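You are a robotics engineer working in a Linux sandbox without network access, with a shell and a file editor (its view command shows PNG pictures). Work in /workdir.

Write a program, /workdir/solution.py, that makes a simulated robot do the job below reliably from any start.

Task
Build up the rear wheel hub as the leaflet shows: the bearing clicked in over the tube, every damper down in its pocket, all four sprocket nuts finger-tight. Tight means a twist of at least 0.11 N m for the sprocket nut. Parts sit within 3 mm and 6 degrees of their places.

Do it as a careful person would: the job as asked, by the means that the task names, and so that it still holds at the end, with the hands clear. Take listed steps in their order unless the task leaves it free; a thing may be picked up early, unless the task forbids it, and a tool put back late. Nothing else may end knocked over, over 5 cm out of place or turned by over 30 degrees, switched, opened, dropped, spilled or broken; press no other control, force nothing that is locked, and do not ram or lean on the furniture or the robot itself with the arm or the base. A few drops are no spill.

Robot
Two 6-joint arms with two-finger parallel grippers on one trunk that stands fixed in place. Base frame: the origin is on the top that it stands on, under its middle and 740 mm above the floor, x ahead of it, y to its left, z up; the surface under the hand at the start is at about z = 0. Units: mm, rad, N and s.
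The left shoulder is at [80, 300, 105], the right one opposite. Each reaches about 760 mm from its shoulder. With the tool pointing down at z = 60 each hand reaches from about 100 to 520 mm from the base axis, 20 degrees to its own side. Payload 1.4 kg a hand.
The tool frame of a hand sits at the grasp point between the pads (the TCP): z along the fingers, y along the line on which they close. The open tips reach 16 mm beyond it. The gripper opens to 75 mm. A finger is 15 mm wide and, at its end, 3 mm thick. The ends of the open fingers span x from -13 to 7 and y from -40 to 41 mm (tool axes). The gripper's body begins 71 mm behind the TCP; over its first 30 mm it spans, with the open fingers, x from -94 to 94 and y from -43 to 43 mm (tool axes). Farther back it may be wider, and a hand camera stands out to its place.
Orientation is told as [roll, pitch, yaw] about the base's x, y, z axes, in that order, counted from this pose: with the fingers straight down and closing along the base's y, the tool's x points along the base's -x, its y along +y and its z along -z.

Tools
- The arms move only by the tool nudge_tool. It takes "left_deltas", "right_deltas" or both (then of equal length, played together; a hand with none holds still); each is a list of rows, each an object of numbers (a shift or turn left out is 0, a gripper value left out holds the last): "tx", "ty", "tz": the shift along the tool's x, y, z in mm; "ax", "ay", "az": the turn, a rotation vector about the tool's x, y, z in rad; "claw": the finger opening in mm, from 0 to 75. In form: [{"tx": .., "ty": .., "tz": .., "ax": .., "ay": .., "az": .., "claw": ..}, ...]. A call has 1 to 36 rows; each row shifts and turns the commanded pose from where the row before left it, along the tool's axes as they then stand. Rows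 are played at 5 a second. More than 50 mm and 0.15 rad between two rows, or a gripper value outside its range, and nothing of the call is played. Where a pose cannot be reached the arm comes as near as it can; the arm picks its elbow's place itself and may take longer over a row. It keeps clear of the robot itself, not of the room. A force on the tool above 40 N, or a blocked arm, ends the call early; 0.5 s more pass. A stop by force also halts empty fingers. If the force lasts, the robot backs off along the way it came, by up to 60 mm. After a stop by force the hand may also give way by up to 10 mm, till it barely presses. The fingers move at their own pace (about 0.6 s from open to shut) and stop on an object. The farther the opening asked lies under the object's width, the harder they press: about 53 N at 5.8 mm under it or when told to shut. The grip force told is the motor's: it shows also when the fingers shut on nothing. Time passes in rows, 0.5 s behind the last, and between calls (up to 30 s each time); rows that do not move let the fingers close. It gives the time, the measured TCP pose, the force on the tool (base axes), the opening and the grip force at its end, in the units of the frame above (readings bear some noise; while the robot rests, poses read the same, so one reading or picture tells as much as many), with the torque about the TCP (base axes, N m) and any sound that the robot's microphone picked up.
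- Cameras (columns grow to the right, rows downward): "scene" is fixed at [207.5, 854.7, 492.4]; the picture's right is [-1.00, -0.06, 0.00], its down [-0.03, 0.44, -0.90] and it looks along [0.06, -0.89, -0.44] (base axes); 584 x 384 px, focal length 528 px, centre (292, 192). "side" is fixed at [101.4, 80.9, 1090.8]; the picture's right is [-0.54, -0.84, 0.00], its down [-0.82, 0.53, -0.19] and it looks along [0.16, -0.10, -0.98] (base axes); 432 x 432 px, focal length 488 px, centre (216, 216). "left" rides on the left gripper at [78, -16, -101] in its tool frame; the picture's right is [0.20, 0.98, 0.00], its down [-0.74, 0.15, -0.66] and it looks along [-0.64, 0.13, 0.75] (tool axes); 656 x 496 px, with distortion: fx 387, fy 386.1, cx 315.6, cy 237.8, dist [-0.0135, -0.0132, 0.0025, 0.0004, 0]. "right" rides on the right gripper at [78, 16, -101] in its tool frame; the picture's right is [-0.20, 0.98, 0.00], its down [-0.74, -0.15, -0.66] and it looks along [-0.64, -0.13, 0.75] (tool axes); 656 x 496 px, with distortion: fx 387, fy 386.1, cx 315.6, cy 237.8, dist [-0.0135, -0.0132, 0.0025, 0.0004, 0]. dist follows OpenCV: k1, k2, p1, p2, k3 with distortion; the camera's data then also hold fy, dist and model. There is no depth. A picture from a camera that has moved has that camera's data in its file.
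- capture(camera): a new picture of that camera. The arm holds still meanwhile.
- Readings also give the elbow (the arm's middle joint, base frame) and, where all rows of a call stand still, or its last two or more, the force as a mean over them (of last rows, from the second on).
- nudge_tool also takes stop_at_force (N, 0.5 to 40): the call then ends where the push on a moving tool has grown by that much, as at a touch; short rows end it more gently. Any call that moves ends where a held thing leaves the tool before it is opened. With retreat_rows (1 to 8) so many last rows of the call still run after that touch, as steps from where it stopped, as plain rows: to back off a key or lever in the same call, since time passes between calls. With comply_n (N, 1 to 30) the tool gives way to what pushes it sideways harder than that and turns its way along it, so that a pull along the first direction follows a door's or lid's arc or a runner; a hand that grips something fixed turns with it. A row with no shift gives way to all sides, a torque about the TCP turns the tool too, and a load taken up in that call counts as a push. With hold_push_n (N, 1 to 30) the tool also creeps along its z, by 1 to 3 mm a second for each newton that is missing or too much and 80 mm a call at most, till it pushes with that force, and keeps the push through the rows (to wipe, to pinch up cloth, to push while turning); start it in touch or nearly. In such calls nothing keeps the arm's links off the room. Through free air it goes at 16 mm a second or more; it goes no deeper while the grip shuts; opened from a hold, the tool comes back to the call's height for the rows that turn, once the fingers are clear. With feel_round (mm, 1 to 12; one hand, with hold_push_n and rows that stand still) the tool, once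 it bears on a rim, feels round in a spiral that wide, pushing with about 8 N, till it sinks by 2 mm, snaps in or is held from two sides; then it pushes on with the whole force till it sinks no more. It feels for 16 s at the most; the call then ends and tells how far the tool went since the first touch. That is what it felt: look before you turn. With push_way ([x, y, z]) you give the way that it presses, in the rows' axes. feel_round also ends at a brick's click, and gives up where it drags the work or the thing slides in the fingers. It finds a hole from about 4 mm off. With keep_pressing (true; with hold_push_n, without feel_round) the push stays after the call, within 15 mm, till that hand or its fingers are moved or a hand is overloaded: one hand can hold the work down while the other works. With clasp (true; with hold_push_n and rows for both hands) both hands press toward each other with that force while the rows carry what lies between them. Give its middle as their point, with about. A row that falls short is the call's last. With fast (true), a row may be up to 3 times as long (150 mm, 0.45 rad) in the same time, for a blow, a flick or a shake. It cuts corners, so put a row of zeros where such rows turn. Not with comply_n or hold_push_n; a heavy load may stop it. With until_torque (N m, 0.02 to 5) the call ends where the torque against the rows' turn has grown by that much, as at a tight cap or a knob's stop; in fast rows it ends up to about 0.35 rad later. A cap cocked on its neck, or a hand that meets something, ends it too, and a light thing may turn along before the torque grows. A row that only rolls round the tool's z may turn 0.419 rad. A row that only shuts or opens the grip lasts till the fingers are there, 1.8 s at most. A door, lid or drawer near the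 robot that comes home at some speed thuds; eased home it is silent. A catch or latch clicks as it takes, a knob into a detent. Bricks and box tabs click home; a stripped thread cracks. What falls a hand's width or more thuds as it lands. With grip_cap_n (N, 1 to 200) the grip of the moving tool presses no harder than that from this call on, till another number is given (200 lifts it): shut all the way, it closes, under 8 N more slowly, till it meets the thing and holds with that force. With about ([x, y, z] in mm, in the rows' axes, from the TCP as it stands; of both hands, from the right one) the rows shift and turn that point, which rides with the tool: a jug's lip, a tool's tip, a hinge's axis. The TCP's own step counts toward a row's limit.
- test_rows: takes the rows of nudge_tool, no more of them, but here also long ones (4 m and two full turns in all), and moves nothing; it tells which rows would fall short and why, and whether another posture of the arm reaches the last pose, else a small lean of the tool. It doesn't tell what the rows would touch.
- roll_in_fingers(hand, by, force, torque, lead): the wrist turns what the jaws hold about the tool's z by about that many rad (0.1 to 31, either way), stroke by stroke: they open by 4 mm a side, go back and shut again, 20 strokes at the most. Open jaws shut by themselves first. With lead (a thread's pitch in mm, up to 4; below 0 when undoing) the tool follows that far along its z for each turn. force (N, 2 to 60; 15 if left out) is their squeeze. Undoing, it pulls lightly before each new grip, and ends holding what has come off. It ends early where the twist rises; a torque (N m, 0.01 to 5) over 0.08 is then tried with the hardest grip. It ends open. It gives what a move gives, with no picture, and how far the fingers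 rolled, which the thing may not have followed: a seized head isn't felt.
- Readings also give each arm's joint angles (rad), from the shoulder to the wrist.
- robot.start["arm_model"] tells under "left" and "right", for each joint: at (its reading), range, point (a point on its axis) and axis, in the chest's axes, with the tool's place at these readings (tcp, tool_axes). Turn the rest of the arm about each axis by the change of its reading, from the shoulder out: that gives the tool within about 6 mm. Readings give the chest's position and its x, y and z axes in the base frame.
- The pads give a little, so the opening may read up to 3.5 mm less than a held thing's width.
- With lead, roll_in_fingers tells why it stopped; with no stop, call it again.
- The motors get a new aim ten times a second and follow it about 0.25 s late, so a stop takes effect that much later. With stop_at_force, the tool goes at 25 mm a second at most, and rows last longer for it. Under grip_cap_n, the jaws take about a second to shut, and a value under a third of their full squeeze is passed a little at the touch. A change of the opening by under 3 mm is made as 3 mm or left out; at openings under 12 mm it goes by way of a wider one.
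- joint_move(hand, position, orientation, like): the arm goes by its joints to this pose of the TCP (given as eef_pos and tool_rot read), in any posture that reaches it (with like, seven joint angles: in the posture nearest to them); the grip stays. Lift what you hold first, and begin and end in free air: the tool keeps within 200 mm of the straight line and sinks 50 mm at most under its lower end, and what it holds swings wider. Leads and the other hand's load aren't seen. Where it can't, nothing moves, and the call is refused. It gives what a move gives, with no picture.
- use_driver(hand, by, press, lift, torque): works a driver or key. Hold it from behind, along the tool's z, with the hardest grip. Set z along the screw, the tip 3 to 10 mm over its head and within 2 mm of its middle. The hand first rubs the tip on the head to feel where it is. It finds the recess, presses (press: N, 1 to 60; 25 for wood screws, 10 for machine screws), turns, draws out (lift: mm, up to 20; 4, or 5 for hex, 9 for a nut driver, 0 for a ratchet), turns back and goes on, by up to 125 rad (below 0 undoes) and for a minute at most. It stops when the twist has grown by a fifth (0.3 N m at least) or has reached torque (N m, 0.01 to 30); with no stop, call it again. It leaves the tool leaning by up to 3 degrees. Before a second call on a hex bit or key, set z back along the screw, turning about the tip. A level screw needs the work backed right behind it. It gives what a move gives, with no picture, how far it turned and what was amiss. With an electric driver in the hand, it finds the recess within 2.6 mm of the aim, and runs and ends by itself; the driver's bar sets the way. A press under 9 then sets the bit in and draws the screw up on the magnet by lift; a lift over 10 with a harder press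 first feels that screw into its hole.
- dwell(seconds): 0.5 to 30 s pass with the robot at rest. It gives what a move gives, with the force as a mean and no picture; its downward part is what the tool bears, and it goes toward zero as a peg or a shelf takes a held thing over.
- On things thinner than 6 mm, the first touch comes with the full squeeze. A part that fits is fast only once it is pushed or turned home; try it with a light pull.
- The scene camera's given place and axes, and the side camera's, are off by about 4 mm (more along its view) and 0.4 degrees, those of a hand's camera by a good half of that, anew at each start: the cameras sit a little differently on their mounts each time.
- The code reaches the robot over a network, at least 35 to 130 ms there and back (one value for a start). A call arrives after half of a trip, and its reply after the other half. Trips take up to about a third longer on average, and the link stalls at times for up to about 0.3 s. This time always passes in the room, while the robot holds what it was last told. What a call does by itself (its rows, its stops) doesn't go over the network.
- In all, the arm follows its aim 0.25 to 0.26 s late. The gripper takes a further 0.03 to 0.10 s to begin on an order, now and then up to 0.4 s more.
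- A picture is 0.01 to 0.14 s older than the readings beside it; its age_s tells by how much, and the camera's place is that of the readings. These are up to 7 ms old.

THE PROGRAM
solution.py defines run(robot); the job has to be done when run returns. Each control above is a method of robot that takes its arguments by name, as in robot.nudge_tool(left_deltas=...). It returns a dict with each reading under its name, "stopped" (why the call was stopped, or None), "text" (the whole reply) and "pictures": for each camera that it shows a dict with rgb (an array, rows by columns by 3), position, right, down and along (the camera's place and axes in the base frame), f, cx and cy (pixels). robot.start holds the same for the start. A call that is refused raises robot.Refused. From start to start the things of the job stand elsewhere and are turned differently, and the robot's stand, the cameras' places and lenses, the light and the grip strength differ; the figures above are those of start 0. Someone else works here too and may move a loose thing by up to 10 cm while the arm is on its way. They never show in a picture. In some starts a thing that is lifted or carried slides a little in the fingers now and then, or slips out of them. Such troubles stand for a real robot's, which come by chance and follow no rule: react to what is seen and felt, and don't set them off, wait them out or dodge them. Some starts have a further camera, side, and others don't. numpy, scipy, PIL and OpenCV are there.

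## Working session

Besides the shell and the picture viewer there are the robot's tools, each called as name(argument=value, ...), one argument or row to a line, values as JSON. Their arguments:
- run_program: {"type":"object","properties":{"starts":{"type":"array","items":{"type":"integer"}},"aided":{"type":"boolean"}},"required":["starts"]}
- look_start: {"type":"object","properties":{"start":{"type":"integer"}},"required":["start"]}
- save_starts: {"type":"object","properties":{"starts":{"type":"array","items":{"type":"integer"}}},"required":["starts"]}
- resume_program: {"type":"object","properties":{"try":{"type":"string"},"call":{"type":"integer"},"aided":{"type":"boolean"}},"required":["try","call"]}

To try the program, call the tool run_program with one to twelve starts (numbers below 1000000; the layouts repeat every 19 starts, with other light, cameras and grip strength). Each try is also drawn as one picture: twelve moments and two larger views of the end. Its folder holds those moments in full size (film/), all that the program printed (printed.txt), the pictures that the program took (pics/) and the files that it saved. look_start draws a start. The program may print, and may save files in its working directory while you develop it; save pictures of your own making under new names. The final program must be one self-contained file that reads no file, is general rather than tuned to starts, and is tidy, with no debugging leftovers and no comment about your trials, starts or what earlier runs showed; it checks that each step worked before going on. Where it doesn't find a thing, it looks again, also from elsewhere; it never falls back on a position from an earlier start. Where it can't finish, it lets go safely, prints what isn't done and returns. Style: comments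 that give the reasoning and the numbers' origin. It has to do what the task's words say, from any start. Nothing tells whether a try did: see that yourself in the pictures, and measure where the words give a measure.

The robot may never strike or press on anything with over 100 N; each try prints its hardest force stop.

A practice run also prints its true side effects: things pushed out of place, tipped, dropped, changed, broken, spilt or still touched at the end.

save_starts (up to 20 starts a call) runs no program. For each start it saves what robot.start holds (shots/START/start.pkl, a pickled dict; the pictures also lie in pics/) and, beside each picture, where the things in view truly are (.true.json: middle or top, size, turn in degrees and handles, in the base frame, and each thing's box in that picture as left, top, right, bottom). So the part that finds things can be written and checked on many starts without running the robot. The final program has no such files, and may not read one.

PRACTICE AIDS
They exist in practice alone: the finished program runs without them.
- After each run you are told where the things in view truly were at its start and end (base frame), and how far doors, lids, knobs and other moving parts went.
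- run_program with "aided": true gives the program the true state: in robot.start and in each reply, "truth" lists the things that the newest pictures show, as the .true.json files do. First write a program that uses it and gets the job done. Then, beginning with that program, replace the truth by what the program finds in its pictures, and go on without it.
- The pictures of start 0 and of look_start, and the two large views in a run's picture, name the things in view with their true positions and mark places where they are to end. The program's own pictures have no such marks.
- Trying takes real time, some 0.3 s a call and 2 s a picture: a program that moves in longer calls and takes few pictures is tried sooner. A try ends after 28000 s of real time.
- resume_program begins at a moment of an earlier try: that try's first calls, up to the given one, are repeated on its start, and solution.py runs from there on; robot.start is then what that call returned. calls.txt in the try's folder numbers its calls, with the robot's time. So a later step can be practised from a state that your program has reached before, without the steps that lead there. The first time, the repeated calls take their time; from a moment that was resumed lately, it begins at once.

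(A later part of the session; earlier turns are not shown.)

```bash
cd /workdir; cat src/00*.py src/10_frames.py src/20_vision.py
```

```text
import cv2
import numpy as np
from scipy.spatial import ConvexHull
from scipy.spatial.transform import Rotation

X, Y, Z = np.eye(3)
DEG = np.pi / 180


# ---------------------------------------------------------------- poses
# A pose is a 4 x 4 matrix in mm. All of these also take stacks of them.

def shift(x=0.0, y=0.0, z=0.0):
    x, y, z = np.broadcast_arrays(x, y, z)
    pose = np.zeros(x.shape + (4, 4)) + np.eye(4)
    pose[..., :3, 3] = np.stack([x, y, z], -1)
    return pose


def turn(axis, angle=1.0):
    """The turn by the rotation vector axis * angle."""
    vector = np.asarray(axis, float) * np.asarray(angle, float)[..., None]
    pose = np.zeros(vector.shape[:-1] + (4, 4)) + np.eye(4)
    pose[..., :3, :3] = Rotation.from_rotvec(vector.reshape(-1, 3)).as_matrix().reshape(vector.shape + (3,))
    return pose


def inverse(pose):
    back = np.zeros_like(pose) + np.eye(4)
    back[..., :3, :3] = np.swapaxes(pose[..., :3, :3], -1, -2)
    back[..., :3, 3] = -np.einsum("...ij,...i->...j", pose[..., :3, :3], pose[..., :3, 3])
    return back


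def apply(pose, points):
    points = np.asarray(points, float)
    if pose.ndim == 2:
        return points @ pose[:3, :3].T + pose[:3, 3]
    return points @ np.swapaxes(pose[..., :3, :3], -1, -2) + pose[..., None, :3, 3]


def place(pose):
    return pose[..., :3, 3]


def rotvec(pose):
    matrices = pose[..., :3, :3]
    return Rotation.from_matrix(matrices.reshape(-1, 3, 3)).as_rotvec().reshape(matrices.shape[:-1])


def moved(pose, step):
    """The pose turned about its own origin by step[:3] and shifted by step[3:], both in world axes."""
    result = turn(step[:3]) @ pose
    result[:3, 3] = place(pose) + step[3:]
    return result


def difference(pose, other):
    """The step that moves other to pose."""
    return np.concatenate([rotvec(pose @ inverse(other)), place(pose) - place(other)], -1)


def unit(vectors):
    return vectors / (np.linalg.norm(vectors, axis=-1, keepdims=True) + 1e-12)


def tilt_of(pose):
    return np.arccos(np.clip(pose[..., 2, 2], -1, 1))


def yaw_of(pose):
    return np.arctan2(pose[..., 1, 0] - pose[..., 0, 1], pose[..., 0, 0] + pose[..., 1, 1])


def wrap(angle, period=2 * np.pi):
    return (angle + period / 2) % period - period / 2


# ---------------------------------------------------------------- kinematics
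# Lengths and limits are those of robot.start["arm_model"]. Six angles serve both arms:
# base yaw, shoulder, elbow, wrist pitch, wrist sway (0 = straight) and roll.

UPPER_ARM, FOREARM, FOREARM_BEND, WRIST_LINK = 264.0, 252.24, 0.2402, 74.1
SHOULDER_OUT, WRIST_TO_TCP = 20.0, np.array([44.0, 0.0, 166.2])
LOWER = np.array([-2.58, -1.535, 0.42, -1.535, -1.535, -2.059])  # the elbow is kept from stretching out
UPPER = np.array([2.58, 2.059, 3.054, 1.535, 1.535, 2.059])
TOOL_DOWN = np.diag([-1.0, 1.0, -1.0, 1.0])


def arm_base(side):
    return np.array([60.0, 300.0 * side, 105.0])


def arm_points(side, q):
    """The shoulder, the elbow, the wrist's pitch joint and the wrist's middle."""
    upper, fore, wrist = q[..., 1], q[..., 1] + q[..., 2] - FOREARM_BEND, q[..., 1:4].sum(-1)
    angles = np.stack([0 * upper + np.pi / 2, upper, fore, wrist], -1)
    lengths = np.array([SHOULDER_OUT, UPPER_ARM, FOREARM, WRIST_LINK])
    out, up = np.cumsum(lengths * np.sin(angles), -1), np.cumsum(lengths * np.cos(angles), -1)
    return arm_base(side) + np.stack([out * np.cos(q[..., :1]), out * np.sin(q[..., :1]), up], -1)


def forward(side, q):
    pose = turn(Z, q[..., 0]) @ turn(Y, q[..., 1:4].sum(-1) - np.pi) @ turn(X, q[..., 4]) @ turn(Z, q[..., 5])
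    pose = pose @ TOOL_DOWN
    pose[..., :3, 3] = arm_points(side, q)[..., 3, :] + pose[..., :3, :3] @ WRIST_TO_TCP
    return pose


def backward(side, pose):
    """The joint angles for a tool pose. Out of reach the elbow comes out stretched, which LOWER rules out."""
    wrist = place(pose) - pose[..., :3, :3] @ WRIST_TO_TCP - arm_base(side)
    yaw = np.arctan2(wrist[..., 1], wrist[..., 0])
    rest = turn(Z, -yaw) @ pose @ TOOL_DOWN
    sway = -np.arcsin(np.clip(rest[..., 1, 2], -1, 1))
    pitch = np.arctan2(rest[..., 0, 2], rest[..., 2, 2]) + np.pi
    roll = np.arctan2(rest[..., 1, 0], rest[..., 1, 1])
    out = np.hypot(wrist[..., 0], wrist[..., 1]) - SHOULDER_OUT - WRIST_LINK * np.sin(pitch)
    up = wrist[..., 2] - WRIST_LINK * np.cos(pitch)
    bend = np.arccos(np.clip((out ** 2 + up ** 2 - UPPER_ARM ** 2 - FOREARM ** 2) / (2 * UPPER_ARM * FOREARM), -1, 1))
    shoulder = np.arctan2(out, up) - np.arctan2(FOREARM * np.sin(bend), UPPER_ARM + FOREARM * np.cos(bend))
    elbow = bend + FOREARM_BEND
    return np.stack([yaw, shoulder, elbow, pitch - shoulder - elbow, sway, roll], -1)


def joint_room(q):
    """How far the nearest joint is from its limit, in rad; below zero the pose can't be reached."""
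    return np.minimum(q - LOWER, UPPER - q).min(-1)


# ---------------------------------------------------------------- solids and edges

class Solid:
    """A convex solid, held as the planes of its corners' hull."""

    def __init__(self, corners):
        self.corners = np.asarray(corners, float)
        planes = np.unique(ConvexHull(self.corners).equations.round(4), axis=0)
        self.normals, self.offsets = planes[:, :3], planes[:, 3]
        self.middle = (self.corners.min(0) + self.corners.max(0)) / 2
        self.radius = np.linalg.norm(self.corners - self.middle, axis=1).max()

    def distance(self, points):
        """Signed, and too small rather than too large near the solid's edges."""
        return (points @ self.normals.T + self.offsets).max(-1)

    def crossed(self, eye, points, grown=0.0, beyond=False):
        """Whether the sight line to each point (or on beyond it) passes through the solid."""
        start = self.normals @ eye + self.offsets - grown
        rate = (points - eye) @ self.normals.T
        along = -start / np.where(np.abs(rate) < 1e-9, 1e-9, rate)
        enters = np.where(rate < 0, along, 0).max(-1)
        leaves = np.where(rate >= 0, along, np.inf).min(-1)
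        return enters < (leaves if beyond else np.minimum(leaves, 1))


def covers(solids, eye, points, grown=0.0, beyond=False):
    hit = np.zeros(points.shape[:-1], bool)
    for solid in solids:
        hit |= solid.crossed(eye, points, grown, beyond)
    return hit


def ring_points(radius, z, count, phase=0.0):
    angles = phase + np.arange(count) * 2 * np.pi / count
    return np.stack([radius * np.cos(angles), radius * np.sin(angles), np.full(count, float(z))], 1)


def drum(radius, bottom, top, sides=20, centre=(0, 0)):
    return Solid(np.vstack([ring_points(radius, bottom, sides), ring_points(radius, top, sides)]) + [*centre[:2], 0])


def block(low, high):
    return Solid([[x, y, z] for x in (low[0], high[0]) for y in (low[1], high[1]) for z in (low[2], high[2])])


# An edge is an array of samples: point (3), tangent (3), and the way to its brighter side (3, or zeros).

def circle(radius, z, count, brighter=0, centre=(0, 0)):
    """brighter: +1 if the outside is brighter, -1 if the inside is."""
    out = ring_points(1.0, 0, count, np.pi / count)
    return np.hstack([radius * out + [*centre[:2], z], np.cross(Z, out), brighter * out])


def line(start, end, count, brighter=(0, 0, 0)):
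    start, end = np.asarray(start, float), np.asarray(end, float)
    points = start + (end - start) * ((np.arange(count) + 0.5) / count)[:, None]
    return np.hstack([points, np.tile([*unit(end - start), *brighter], (count, 1))])


def outline(corners, spacing, closed=True):
    ends = list(corners[1:]) + ([corners[0]] if closed else [])
    return np.vstack([line(a, b, max(1, round(np.linalg.norm(np.subtract(b, a)) / spacing)))
                      for a, b in zip(corners, ends)])


def carried(pose, edges):
    return np.hstack([apply(pose, edges[:, :3]), edges[:, 3:6] @ pose[:3, :3].T, edges[:, 6:] @ pose[:3, :3].T])


def fourfold(edges, phase=0.0):
    return np.vstack([carried(turn(Z, phase + k * np.pi / 2), edges) for k in range(4)])


class Shape:
    """What a thing looks like, in its own frame: its edges, and the solids that hide some of them.

    flank: radius, bottom and top of a round side, whose outline depends on the eye.
    dark:  the thing is black, so that only its outline shows, and that as a step up in brightness.
    inner: edges of a dark thing that show none the less.
    """

    def __init__(self, edges, solids=(), flank=None, dark=False, inner=()):
        self.edges, self.solids, self.flank, self.dark = np.vstack(edges), list(solids), flank, dark
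        self.inner = np.vstack(inner) if len(inner) else np.zeros((0, 9))
        self.round = np.abs((self.edges[:, :2] * self.edges[:, 3:5]).sum(1)).max() < 1e-6

    def seen_from(self, eye):
        edges = self.edges
        if self.flank and np.hypot(*eye[:2]) > 1.5 * self.flank[0]:
            radius, bottom, top = self.flank
            bearing, half = np.arctan2(eye[1], eye[0]), np.arccos(radius / np.hypot(*eye[:2]))
            feet = [radius * np.array([np.cos(a), np.sin(a)]) for a in (bearing - half, bearing + half)]
            count = int((top - bottom) / 2 * np.hypot(*eye[:2]) / np.linalg.norm(eye)) + 1
            edges = np.vstack([edges] + [line([*foot, bottom], [*foot, top], count) for foot in feet])
        if self.dark:
            across = unit(np.cross(edges[:, 3:6], edges[:, :3] - eye))
            left, right = (covers(self.solids, eye, edges[:, :3] + way * across, beyond=True) for way in (0.35, -0.35))
            edges = np.hstack([edges[:, :6], across * np.where(left, -1, 1)[:, None]])[left != right]
            return np.vstack([edges, self.inner[~covers(self.solids, eye, self.inner[:, :3], -0.15)]])
        return edges[~covers(self.solids, eye, edges[:, :3], -0.15)]


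# ---------------------------------------------------------------- pictures

def camera_pose(picture):
    pose = shift(*picture["position"])
    pose[:3, :3] = Rotation.from_matrix(np.array([picture[k] for k in ("right", "down", "along")]).T).as_matrix()
    return pose


class View:
    """A picture, the pose of its camera, and what is known to stand in the way: (solids, pose) pairs."""

    def __init__(self, picture, pose, screens=()):
        self.rgb, self.pose, self.screens = picture["rgb"], pose, list(screens)
        self.focal = np.array([picture["f"], picture.get("fy", picture["f"])])
        self.centre = np.array([picture["cx"], picture["cy"]])
        self.distortion = np.array(picture.get("dist", np.zeros(5)), float)
        # The square root evens out the contrast of edges in light and in shade.
        self.tone = cv2.GaussianBlur(np.sqrt(self.rgb.astype(np.float32) / 255 + 0.01), (0, 0), 0.8)
        self.slopes = [cv2.Sobel(self.tone, -1, *order) / 8 for order in ((1, 0), (0, 1))]
        self.faint = max(0.006, 2.5 * float(np.median(np.linalg.norm(self.slopes[0][::4, ::4], axis=2))))

    def pixels(self, points):
        local = apply(inverse(self.pose), points)
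        x, y = np.moveaxis(np.clip(local[..., :2] / np.maximum(local[..., 2:], 1), -1.6, 1.6), -1, 0)
        k1, k2, p1, p2, k3 = self.distortion
        r2 = x * x + y * y
        radial = 1 + r2 * (k1 + r2 * (k2 + r2 * k3))
        bent = [x * radial + 2 * p1 * x * y + p2 * (r2 + 2 * x * x), y * radial + p1 * (r2 + 2 * y * y) + 2 * p2 * x * y]
        return np.stack(bent, -1) * self.focal + self.centre

    def rays(self, pixels):
        matrix = np.array([[self.focal[0], 0, self.centre[0]], [0, self.focal[1], self.centre[1]], [0, 0, 1]])
        flat = cv2.undistortPoints(np.asarray(pixels, float).reshape(-1, 1, 2), matrix, self.distortion)[:, 0]
        return np.c_[flat, np.ones(len(flat))] @ self.pose[:3, :3].T

    def on_level(self, pixels, z):
        rays = self.rays(pixels)
        return place(self.pose) + rays * ((z - self.pose[2, 3]) / np.minimum(rays[:, 2], -1e-3))[:, None]

    def framed(self, pixels):
        # The gripper's body fills the picture's lowest fifth.
        height, width = self.rgb.shape[:2]
        return (pixels > 3).all(-1) & (pixels[..., 0] < width - 4) & (pixels[..., 1] < 0.77 * height)

    def shows(self, points, grown=0.8, beyond=False):
        eye = place(self.pose)
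        clear = self.framed(self.pixels(points)) & ((points - eye) @ self.pose[:3, 2] > 30)
        for solids, pose in self.screens:
            back = inverse(pose)
            clear &= ~covers(solids, apply(back, eye), apply(back, points), grown, beyond)
        return clear

    def sample(self, image, pixels):
        rows = pixels.reshape(-1, pixels.shape[-2], 2).astype(np.float32)
        return cv2.remap(image, rows, None, cv2.INTER_LINEAR).reshape(*pixels.shape[:-1], -1)

    def edges_of(self, shape, pose):
        """The shape's edge samples that this view should show, in the shape's frame."""
        edges = shape.seen_from(apply(inverse(pose), place(self.pose)))
        return edges[self.shows(apply(pose, edges[:, :3]))]

    def trace(self, edges):
        """Pixels, normals and polarity (1: brighter along the normal, 0: not known) of edge samples."""
        pixels = self.pixels(edges[:, :3])
        normals = unit(self.pixels(edges[:, :3] + 0.1 * edges[:, 3:6]) - pixels)[:, ::-1] * [-1, 1]
        side = ((self.pixels(edges[:, :3] + 0.1 * edges[:, 6:]) - pixels) * normals).sum(1)
        return pixels, normals * np.where(side < 0, -1, 1)[:, None], np.abs(side) > 1e-6

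    def contrast(self, pixels, normals, polar):
        """The slope of the picture across each edge sample at several pixels: (samples, pixels)."""
        slope = sum(self.sample(self.slopes[k], pixels) * normals[:, None, k:k + 1] for k in (0, 1))
        return np.linalg.norm(slope, axis=2) * (~polar[:, None] | (slope.sum(2) > 0))

    def match(self, edges, reach):
        """Seeks each sample's edge along its normal: (found pixels, normals, whether found)."""
        pixels, normals, polar = self.trace(edges)
        steps = np.arange(-reach - 1, reach + 1.01, 0.5)
        slope = self.contrast(pixels[:, None] + normals[:, None] * steps[:, None], normals, polar)
        peaks = (slope[:, 1:-1] >= slope[:, :-2]) & (slope[:, 1:-1] > slope[:, 2:])
        merit = np.sqrt(slope[:, 1:-1]) * peaks * np.exp(-(steps[1:-1] / reach) ** 2)
        best, rows = merit.argmax(1) + 1, np.arange(len(edges))
        before, top, after = (slope[rows, best + k] for k in (-1, 0, 1))
        offset = steps[best] + 0.25 * (before - after) / np.minimum(before - 2 * top + after, -1e-9)
        return pixels + normals * offset[:, None], normals, (merit.max(1) > 0) & (top > self.faint)

    def slide(self, edges, reach, stride=1.0):
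        """Slides the edges' picture over the view: (best mean contrast from 0 to 1, its shift in pixels)."""
        pixels, normals, polar = self.trace(edges)
        steps = np.arange(-reach, reach + 0.01, stride)
        shifts = np.stack(np.meshgrid(steps, steps), -1).reshape(-1, 2)
        slope = self.contrast(pixels[:, None] + shifts, normals, polar)
        merit = (slope / (slope + 3 * self.faint)).mean(0)
        return merit.max(), shifts[merit.argmax()]


class Fit:
    """A shape's pose refined until its edges lie on those of one or more views.

    spread: how far the pose may lie from expected, as a 6 x 6 covariance or as six deviations
    (turns about, then shifts along the world's axes). reaches: the search width of each round, in pixels.
    Afterwards share is the part of the expected edge samples that were found within a pixel.
    """

    def __init__(self, shape, pose, views, spread, reaches=(5, 3, 2, 2), expected=None):
        spread = np.asarray(spread, float)
        prior = np.linalg.inv(spread) if spread.ndim == 2 else np.diag(spread ** -2.0)
        expected = pose if expected is None else expected
        self.shape, self.pose, self.share, self.count, self.information = shape, pose, 0.0, 0, np.zeros((6, 6))
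        for reach in reaches:
            matches, wanted = [], 0
            for view in views:
                edges = view.edges_of(shape, self.pose)
                wanted += len(edges)
                if len(edges):
                    pixels, normals, found = view.match(carried(self.pose, edges), reach)
                    matches.append((view, edges[found, :3], pixels[found], normals[found]))
            if sum(len(match[1]) for match in matches) < 6:
                self.share, self.count = 0.0, 0
                return
            for _ in range(3):
                errors, rates = map(np.concatenate, zip(*(self.linearised(*match) for match in matches)))
                # Cauchy weights. Neighbouring samples err alike, so each counts as good to 1 px only.
                weights = 1 / (1 + (errors / max(0.5, reach / 4)) ** 2)
                self.information = rates.T @ (rates * weights[:, None])
                pull = rates.T @ (weights * errors) + prior @ difference(self.pose, expected)
                self.pose = moved(self.pose, -np.linalg.solve(self.information + prior, pull))
            if shape.round:
                self.pose = self.pose @ turn(Z, -yaw_of(inverse(expected) @ self.pose))
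            self.count = float(np.exp(-errors ** 2).sum())
            self.share = self.count / wanted

    def linearised(self, view, points, pixels, normals):
        points = apply(self.pose, points)
        local = apply(inverse(view.pose), points)
        gain = normals * view.focal / local[:, 2:]
        rate = np.c_[gain, -(gain * local[:, :2]).sum(1) / local[:, 2]] @ view.pose[:3, :3].T
        return ((view.pixels(points) - pixels) * normals).sum(1), np.c_[np.cross(points - place(self.pose), rate), rate]


def slid(shape, pose, view, reach, stride=1.0, level=True):
    """The pose shifted to where the shape's edges suit the view best: (merit, pose).

    It is shifted along its own level, or else square to the line of sight.
    """
    edges = carried(pose, view.edges_of(shape, pose))
    if len(edges) < 8:
        return 0.0, pose
    merit, by = view.slide(edges, reach, stride)
    middle, eye = edges[:, :3].mean(0), place(view.pose)
    pixel = view.pixels(middle) + by
    there = view.on_level(pixel, middle[2])[0] if level else eye + unit(view.rays(pixel)[0]) * np.linalg.norm(middle - eye)
    return merit, shift(*(there - middle)) @ pose

cat: 'src/00*.py': No such file or directory
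```

```bash
cd /workdir; cat src/30_things.py src/40_arm.py
```

```text
# ---------------------------------------------------------------- the hand's form
# In the tool frame, measured in pictures of the fingers. Each finger is a fin: its front edge (on the
# camera's side) is straight, its back slants away toward -x.

TIP = 16.0
OPEN = 75.0
FINGER_FRONT = 7.0
FINGER_Z = np.array([16.0, 11.0, 0.0, -15.0, -30.0, -45.0, -55.0, -62.0])
FINGER_BACK = np.array([-6.0, -9.8, -18.8, -29.3, -40.2, -62.0, -88.0, -94.0])
FINGER_THICK = np.array([2.7, 3.2, 5.1, 8.8, 15.0, 21.4, 26.0, 28.0])


def finger_slice(z, spacing=1e3):
    """Points on the inner and outer face of the +y finger, shut."""
    back, thick = (np.interp(-z, -FINGER_Z, values) for values in (FINGER_BACK, FINGER_THICK))
    xs = np.linspace(back, FINGER_FRONT, int((FINGER_FRONT - back) / spacing) + 2)
    return [[x, y, z] for x in xs for y in (0, thick)]


def both_fingers(points, opening):
    points = np.add(points, [0, opening / 2, 0])
    return [points, points * [1, -1, 1]]


def finger_solids(opening):
    pieces = [sum((finger_slice(z) for z in levels), []) for levels in (FINGER_Z[:3], FINGER_Z[2:5], FINGER_Z[4:])]
    return [Solid(points) for piece in pieces for points in both_fingers(piece, opening)]


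FINGER_POINTS = sum((finger_slice(z, 5 + (TIP - z) / 5) for z in (16, 12, 7, 1, -6, -15, -25, -36, -47, -60)), [])


def hand_points(side, opening):
    """Points on the fingers, the gripper's body and the camera, for telling how near they come to things."""
    body = [[x, y, z] for x in np.linspace(-94, 5, 4) for y in (-43, 0, 43) for z in (-66, -101)]
    camera = [[x, y - 16 * side, z] for x, z in ((62, -108), (86, -86), (106, -110), (84, -132)) for y in (-19, 19)]
    return np.vstack(both_fingers(FINGER_POINTS, opening) + [body, camera, [[40, 0, -112]]])


def finger_shape():
    """The outline of the open fingers as their own camera sees it."""
    edges = []
    for way in (-1, 1):
        back = [[x, way * OPEN / 2, z] for x, z in ((-10.7, 9.8), (-19.75, -1.2), (-30.1, -16.2), (-41.05, -31.2))]
        front = [[6.55, way * (OPEN / 2 + y), z]
                 for y, z in ((2.96, 10.8), (4.76, 0.8), (6.84, -11.2), (13.81, -28.2), (21.41, -46.2))]
        edges += [line(a, b, 8, (-1, 0, 1)) for a, b in zip(back, back[1:])]
        edges += [line(a, b, 8, (0, way, 0)) for a, b in zip(front, front[1:])]
        edges.append(line([5.5, way * (OPEN / 2 + 0.6), TIP], [5.5, way * (OPEN / 2 + 1.4), TIP], 4, Z))
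    return Shape(edges)


# ---------------------------------------------------------------- the things
# Sizes in mm, measured in hand camera pictures. Each origin lies in the middle of the underside, but a
# damper's lies on the hub's axis, with its pocket along x.

BOARD_TOP, MAT_TOP = 12.0, 14.0
BOARD_HALF = np.array([135.0, 370.0])
HUB_HEIGHT, BOSS_TOP, SEAT_FLOOR = 70.0, 66.0, 56.3
CARRIER_DISC, CARRIER_BOSS, STUD_TOP, STUD_CIRCLE = 23.15, 35.0, 41.35, 45.0
LEAFLET_HALF, MAT_HALF = 210.0, 85.0
STUDS = ring_points(STUD_CIRCLE, 0, 4, 45 * DEG)


class Kind:
    """A kind of thing.

    bulk:  the room that it takes.
    folds: how often it looks the same in a full turn about its z (0: it is round).
    """

    def __init__(self, name, shape, bulk, folds=0):
        self.name, self.shape, self.bulk, self.folds = name, shape, bulk, folds
        self.points = np.vstack([solid.corners for solid in bulk])
        self.middle = (self.points.min(0) + self.points.max(0)) / 2
        self.height = self.points[:, 2].max()


def board_kind():
    corners = [[x * BOARD_HALF[0], y * BOARD_HALF[1], BOARD_TOP] for x, y in ((1, 1), (-1, 1), (-1, -1), (1, -1))]
    return Kind("board", Shape([outline(corners, 12)]), [block([*-BOARD_HALF, 0], [*BOARD_HALF, BOARD_TOP])], 2)


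def hub_kind():
    rib = np.vstack([line([26, y, 68.7], [55, y, 68.7], 7) for y in (-1.6, 1.6)])
    edges = [circle(62.0, HUB_HEIGHT, 64), circle(57.1, HUB_HEIGHT, 64), circle(22.74, BOSS_TOP, 32),
             circle(18.87, BOSS_TOP, 28), circle(9.9, SEAT_FLOOR, 14), fourfold(rib, 45 * DEG)]
    return Kind("hub", Shape(edges), [drum(62, 0, HUB_HEIGHT, 32), drum(73, 0, 50, 32)], 4)


def carrier_kind():
    studs = [drum(4, CARRIER_DISC, STUD_TOP, 8, at) for at in STUDS]
    boss = drum(23.5, CARRIER_DISC, CARRIER_BOSS)
    edges = [circle(59.3, CARRIER_DISC, 64), circle(23.46, CARRIER_BOSS, 32), circle(17.74, CARRIER_BOSS + 0.2, 32, 1),
             circle(11.4, CARRIER_BOSS + 0.2, 12)] + [circle(2.95, STUD_TOP, 8, centre=at) for at in STUDS]
    bulk = [drum(60, 0, CARRIER_DISC, 32), drum(25, CARRIER_DISC, CARRIER_BOSS)] + studs
    return Kind("carrier", Shape(edges, [boss] + studs), bulk, 4)


def sprocket_kind():
    holes = [circle(11.7, 6, 20, centre=at) for at in ring_points(48.1, 0, 4)] + [circle(4.25, 6, 10, centre=at) for at in STUDS]
    return Kind("sprocket", Shape([circle(25.25, 6, 40)] + holes), [drum(74.5, 0, 6, 32)], 4)


def sleeve_solid(radius, chamfer, height):
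    levels = ((radius - 0.6 * chamfer, 0), (radius, chamfer), (radius, height - chamfer), (radius - 0.6 * chamfer, height))
    return Solid(np.vstack([ring_points(r, z, 32) for r, z in levels]))


def tube_kind():
    edges = [circle(r, z, count, brighter) for z in (0, 44) for r, count, brighter in ((9.2, 28, 0), (6.15, 22, 1))]
    return Kind("tube", Shape(edges, [sleeve_solid(9.45, 0.5, 44)], flank=(9.5, 1, 43)), [drum(9.5, 0, 44, 12)])


def collar_kind():
    edges = [circle(r, z, 32) for r, z in ((10.36, 0), (10.85, 0.85), (10.85, 23.15), (10.36, 24))]
    bores = [circle(6.15, z, 20, 1) for z in (0, 24)]
    shape = Shape(edges, [sleeve_solid(10.85, 0.85, 24)], flank=(10.85, 1, 23), dark=True, inner=bores)
    return Kind("collar", shape, [drum(11, 0, 24, 12)])


def bearing_kind():
    rings = ((18.2, 40, 0), (15.34, 36, 0), (9.06, 24, 0), (6.05, 20, 1))
    edges = [circle(r, z, count, brighter) for z in (0, 12) for r, count, brighter in rings]
    return Kind("bearing", Shape(edges, [drum(18.2, 0, 12, 32)]), [drum(18.5, 0, 12, 16)])


def nut_kind():
    top, foot = ring_points(7.37, 12.8, 6), ring_points(7.37, 1.2, 6)
    edges = [outline(list(top), 1.9), circle(4.15, 12.8, 20, 1), circle(4.15, 0, 20, 1), circle(8.5, 1.2, 24), circle(8.5, 0, 24)]
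    solids = [Solid(np.vstack([top, foot])), drum(8.5, 0, 1.2, 16)]
    return Kind("nut", Shape(edges + [line(a, b, 4) for a, b in zip(top, foot)], solids), solids, 6)


def damper_kind():
    """Two rubber blocks, chamfered above and below, and a thin web between their undersides."""

    def level(corners, radius, z):
        inner, end, outer, slot = corners
        arc = np.linspace(np.arctan2(outer[1], outer[0]), np.arctan2(slot[1], slot[0]), 5)
        return np.array([[*inner, z], [*end, z]] + [[radius * np.cos(a), radius * np.sin(a), z] for a in arc])

    wide = ((23.1, 6.0), (20.76, 16.2), (41.5, 37.0), (55.3, 6.0))
    narrow = ((25.0, 7.6), (23.1, 16.6), (41.4, 35.0), (53.6, 7.6))
    levels = np.array([level(narrow, 54.2, 0), level(wide, 55.6, 3.8), level(wide, 55.6, 16.85), level(narrow, 54.2, 20)])
    edges, inner, solids = [], [], []
    for corners in (levels, levels * [1, -1, 1]):
        rims = [[line(a, b, n) for a, b, n in zip(ring, np.roll(ring, -1, 0), (4, 10, 3, 3, 3, 3, 10))] for ring in corners]
        edges += sum(rims, []) + [line(corners[k, i], corners[k + 1, i], n) for i in (0, 1, 2, 6) for k, n in enumerate((2, 5, 2))]
        inner += rims[3]
        solids.append(Solid(corners.reshape(-1, 3)))
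    edges += [line([x, -5, z], [x, 5, z], 5) for x in (27.45, 49.4) for z in (0, 2.45)]
    solids.append(block([27.45, -8, 0], [49.4, 8, 2.45]))
    return Kind("damper", Shape(edges, solids, dark=True, inner=inner), solids, 1)


BOARD, HUB, CARRIER, SPROCKET = board_kind(), hub_kind(), carrier_kind(), sprocket_kind()
TUBE, COLLAR, BEARING, NUT, DAMPER = tube_kind(), collar_kind(), bearing_kind(), nut_kind(), damper_kind()
LEAFLET = Kind("leaflet", None, [Solid([[x, y, z] for x, z in ((0, 0), (193, 265), (193, 0)) for y in (-LEAFLET_HALF, LEAFLET_HALF)])])
# The robot's post and the feet of its arms, with 10 mm to spare: the calibration may shift the frame by that much.
STAND = Kind("stand", None, [drum(60, 0, 75), drum(40, 0, 700, 12)] + [drum(58, 0, 150, 12, (60, y)) for y in (-300, 300)]
             + [block([10, y - 112, 0], [110, y + 112, 8]) for y in (-300, 300)])


class Thing:
    def __init__(self, kind, pose):
        self.kind, self.pose = kind, pose
        self.flat, self.views = True, []  # whether it rests on a level, and the views that show it where it is

    @property
    def middle(self):
        return apply(self.pose, self.kind.middle)
# ---------------------------------------------------------------- the arms
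# The readings are some degrees and up to 20 mm off. An arm's errors are modelled as a shift and a turn of
# its base, an offset in each joint, sag under the links' weight, and a shift and a turn of the camera.
# All poses outside this class are true ones, in a frame in which the table is level at z = 0.

ERROR_SPREAD = np.repeat([0.02, 15.0, 0.05, 0.02, 0.006, 2.5], [3, 3, 6, 3, 3, 3])
ROW_SHIFT, ROW_TURN = 40.0, 0.14  # nudge_tool allows 50 mm and 0.15 rad in a row


class Blocked(Exception):
    """A move ended before its goal."""


def step_pose(step):
    return moved(np.eye(4), step)


def weight_moments(q):
    """What the shoulder, the elbow and the wrist bear, in kg m, from rough guesses of the links' masses."""
    wrist = 0.016 + 0.16 * np.sin(q[..., 1:4].sum(-1))
    elbow = wrist + 0.4 * np.sin(q[..., 1] + q[..., 2] - FOREARM_BEND)
    return np.stack([elbow + 0.74 * np.sin(q[..., 1]), elbow, wrist], -1)


class Arm:
    def __init__(self, robot, name):
        self.robot, self.name, self.side = robot, name, 1 if name == "left" else -1
        self.take(robot.start)
        self.aim, self.trim, self.goal = self.told, np.zeros(6), self.joints
        self.mount = inverse(self.told) @ camera_pose(robot.start["pictures"][name])
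        self.fingers = inverse(self.mount)  # the tool's pose in the camera's frame
        self.errors = np.zeros(len(ERROR_SPREAD))
        self.held, self.hold = None, None  # the thing in the fingers, and its pose in the tool's frame

    def take(self, reply):
        self.reply = reply
        self.told = shift(*reply[self.name + "_eef_pos"])
        self.told[:3, :3] = Rotation.from_euler("xyz", reply[self.name + "_tool_rot"]).as_matrix() @ TOOL_DOWN[:3, :3]
        self.joints = backward(self.side, self.told)
        self.opening = reply[self.name + "_gripper_width"]

    # ---- the model

    def footing(self, errors):
        return shift(*arm_base(self.side)) @ step_pose(errors[:6]) @ shift(*-arm_base(self.side))

    @staticmethod
    def slack(q, errors):
        slack = np.zeros_like(q) + errors[6:12]
        slack[..., 1:4] += errors[12:15] * weight_moments(q)
        return slack

    def camera_at(self, q, errors=None):
        errors = self.errors if errors is None else errors
        return self.footing(errors) @ forward(self.side, q + self.slack(q, errors)) @ step_pose(errors[15:]) @ self.mount

    def tool_at(self, q):
        return self.camera_at(q) @ self.fingers

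    def links(self, q):
        return apply(self.footing(self.errors), arm_points(self.side, q + self.slack(q, self.errors)))

    def joints_for(self, tool):
        hand = step_pose(self.errors[15:]) @ self.mount @ self.fingers
        true = q = backward(self.side, inverse(self.footing(self.errors)) @ tool @ inverse(hand))
        for _ in range(3):
            q = true - self.slack(q, self.errors)
        # A stretched elbow stands for "out of reach", whatever its offset.
        q[..., 2] = np.where(true[..., 2] < LOWER[2] - 0.05, true[..., 2], q[..., 2])
        return q

    @property
    def tool(self):
        return self.tool_at(self.joints)

    @property
    def wanted(self):
        """The tool pose that the last move was meant to end in."""
        return self.tool_at(self.goal)

    # ---- moving

    def rows_to(self, path):
        poses = np.array([self.aim] + [moved(pose, self.trim) for pose in forward(self.side, path)])
        steps = inverse(poses[:-1]) @ poses[1:]
        values = np.c_[place(steps), rotvec(steps)].tolist()
        return [dict(zip(("tx", "ty", "tz", "ax", "ay", "az"), row)) for row in values], poses[1:]

    def filled(self, corners, step=ROW_SHIFT):
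        """Joint angles from the present goal through the corners, a row apart."""
        path = [self.goal]
        for corner in corners:
            fine = np.linspace(path[-1], corner, 61)
            moves = difference(forward(self.side, fine[1:]), forward(self.side, fine[:-1]))
            size = np.maximum(np.linalg.norm(moves[:, :3], axis=1) / ROW_TURN, np.linalg.norm(moves[:, 3:], axis=1) / step)
            along = np.r_[0, np.cumsum(size + 1e-9)]
            marks = np.linspace(0, along[-1], int(along[-1]) + 2)[1:]
            path += list(np.stack([np.interp(marks, along, joint) for joint in fine.T], 1))
        return np.array(path[1:])

    def play(self, path, claws=None, **options):
        """Plays one row for each set of joint angles. claws maps row numbers to openings."""
        rows, poses = self.rows_to(path)
        for number, claw in (claws or {}).items():
            rows[number]["claw"] = float(np.clip(claw, 0, OPEN))
        for first in range(0, len(rows), 36):
            self.take(self.robot.nudge_tool(**{self.name + "_deltas": rows[first:first + 36]}, **options))
            last = min(first + 36, len(rows)) - 1
            self.aim, self.goal = poses[last], path[last]
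            if self.reply["stopped"] or "out of reach" in self.reply["text"]:
                self.anchor()
                raise Blocked(self.reply["stopped"] or "the %s hand can't get there" % self.name)

    def anchor(self):
        """After a stop, the robot's command lies about where the tool is."""
        self.aim, self.trim, self.goal = self.told, np.zeros(6), self.joints

    def can_play(self, path):
        """Asks the robot, which knows its own body better than the room's model does."""
        rows = self.rows_to(path)[0]
        return "every row is in reach" in self.robot.test_rows(**{self.name + "_deltas": rows})["text"]

    def line(self, tool, step=15.0):
        """Joint angles along the straight way from the wanted pose to another."""
        start = self.wanted
        move = difference(tool, start)
        count = int(max(np.linalg.norm(move[:3]) / (0.9 * ROW_TURN), np.linalg.norm(move[3:]) / step)) + 1
        return self.joints_for(np.array([moved(start, move * (k + 1) / count) for k in range(count)]))

    def glide(self, tool, step=15.0, **options):
        self.play(self.line(tool, step), **options)

    def set_claw(self, opening, **options):
        self.play(np.array([self.goal] * 2), {0: opening}, **options)

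    def settle(self, within=0.45):
        """Trims the command until the tool is where it is wanted. The joints stick by up to a millimetre."""
        for _ in range(4):
            error = difference(forward(self.side, self.goal), self.told)
            if np.linalg.norm(error[3:5]) < within and abs(error[5]) < 2 * within:
                return
            self.trim = self.trim + 0.7 * error
            self.play(self.goal[None])

    def look(self):
        picture = self.robot.capture(camera=self.name)["pictures"][self.name]
        self.told = camera_pose(picture) @ inverse(self.mount)
        self.joints = backward(self.side, self.told)
        return HandView(self, picture)


class HandView(View):
    def __init__(self, arm, picture):
        super().__init__(picture, None)
        self.arm, self.joints, self.picture = arm, arm.joints, picture
        self.finger_solids = finger_solids(arm.opening)
        self.behind([])

    def behind(self, things):
        """Brings the camera's pose up to date, and counts the fingers and these things as in the way."""
        self.pose = self.arm.camera_at(self.joints)
        self.tool = self.pose @ self.arm.fingers
        self.screens = [(self.finger_solids, self.tool)] + [(thing.kind.bulk, thing.pose) for thing in things]
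        return self


class Calibration:
    """Both arms' errors, from sightings of things that stand level at a known height."""

    def __init__(self, arms):
        self.arms, self.sightings = arms, []

    def add(self, view, landmark, fit, blur=1.0):
        # What the model leaves unexplained: about 0.1 degrees and 0.4 mm at the tool, times blur.
        lever = np.eye(6)
        lever[3:, :3] = np.cross(np.eye(3), place(fit.pose) - place(view.tool)).T
        noise = lever @ np.diag(np.repeat([0.1 * DEG * blur, 0.4 * blur], 3) ** 2) @ lever.T
        weight = np.linalg.solve(np.eye(6) + fit.information @ noise, fit.information)
        root = np.linalg.cholesky((weight + weight.T) / 2 + 1e-8 * np.eye(6)).T
        self.sightings.append((view.arm, view.joints, landmark, inverse(view.pose) @ fit.pose, root))

    def solve(self):
        """Also shifts and turns the landmarks on their levels. Returns each sighting's misfit."""
        arms, joints, marks, seen, roots = zip(*self.sightings)
        joints, seen, roots = np.array(joints), np.array(seen), np.array(roots)
        landmarks, count = list(dict.fromkeys(marks)), len(ERROR_SPREAD)
        which, starts = np.array([landmarks.index(mark) for mark in marks]), np.array([mark.pose for mark in landmarks])
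        owned = [np.array([owner is arm for owner in arms]) for arm in self.arms]
        spread = np.r_[ERROR_SPREAD, ERROR_SPREAD, np.tile([50.0, 50.0, 0.5], len(landmarks))]

        def landmark_poses(values):
            x, y, yaw = values[2 * count:].reshape(-1, 3).T
            return shift(x, y) @ starts @ turn(Z, yaw)

        def misfits(values):
            cameras = np.zeros_like(seen)
            for k, (arm, own) in enumerate(zip(self.arms, owned)):
                if own.any():
                    cameras[own] = arm.camera_at(joints[own], values[k * count:(k + 1) * count])
            return np.einsum("nij,nj->ni", roots, difference(cameras @ seen, landmark_poses(values)[which]))

        values = np.r_[self.arms[0].errors, self.arms[1].errors, np.zeros(3 * len(landmarks))]
        for _ in range(6):
            errors = misfits(values)
            rates = np.stack([(misfits(values + 1e-3 * step) - errors) / 1e-3 for step in np.diag(spread)], -1)
            # Cauchy weights, so that a false sighting or a thing that was moved does no harm.
            sizes = (errors ** 2).sum(1)
            weights = 1 / np.sqrt(1 + sizes / max(12.0, np.median(sizes)))
            rates, errors = (rates * weights[:, None, None]).reshape(-1, len(values)), (errors * weights[:, None]).ravel()
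            values -= spread * np.linalg.solve(rates.T @ rates + np.eye(len(values)), rates.T @ errors + values / spread)
        for k, arm in enumerate(self.arms):
            arm.errors = values[k * count:(k + 1) * count]
        for landmark, pose in zip(landmarks, landmark_poses(values)):
            landmark.pose = pose
        return np.linalg.norm(misfits(values), axis=1)
```

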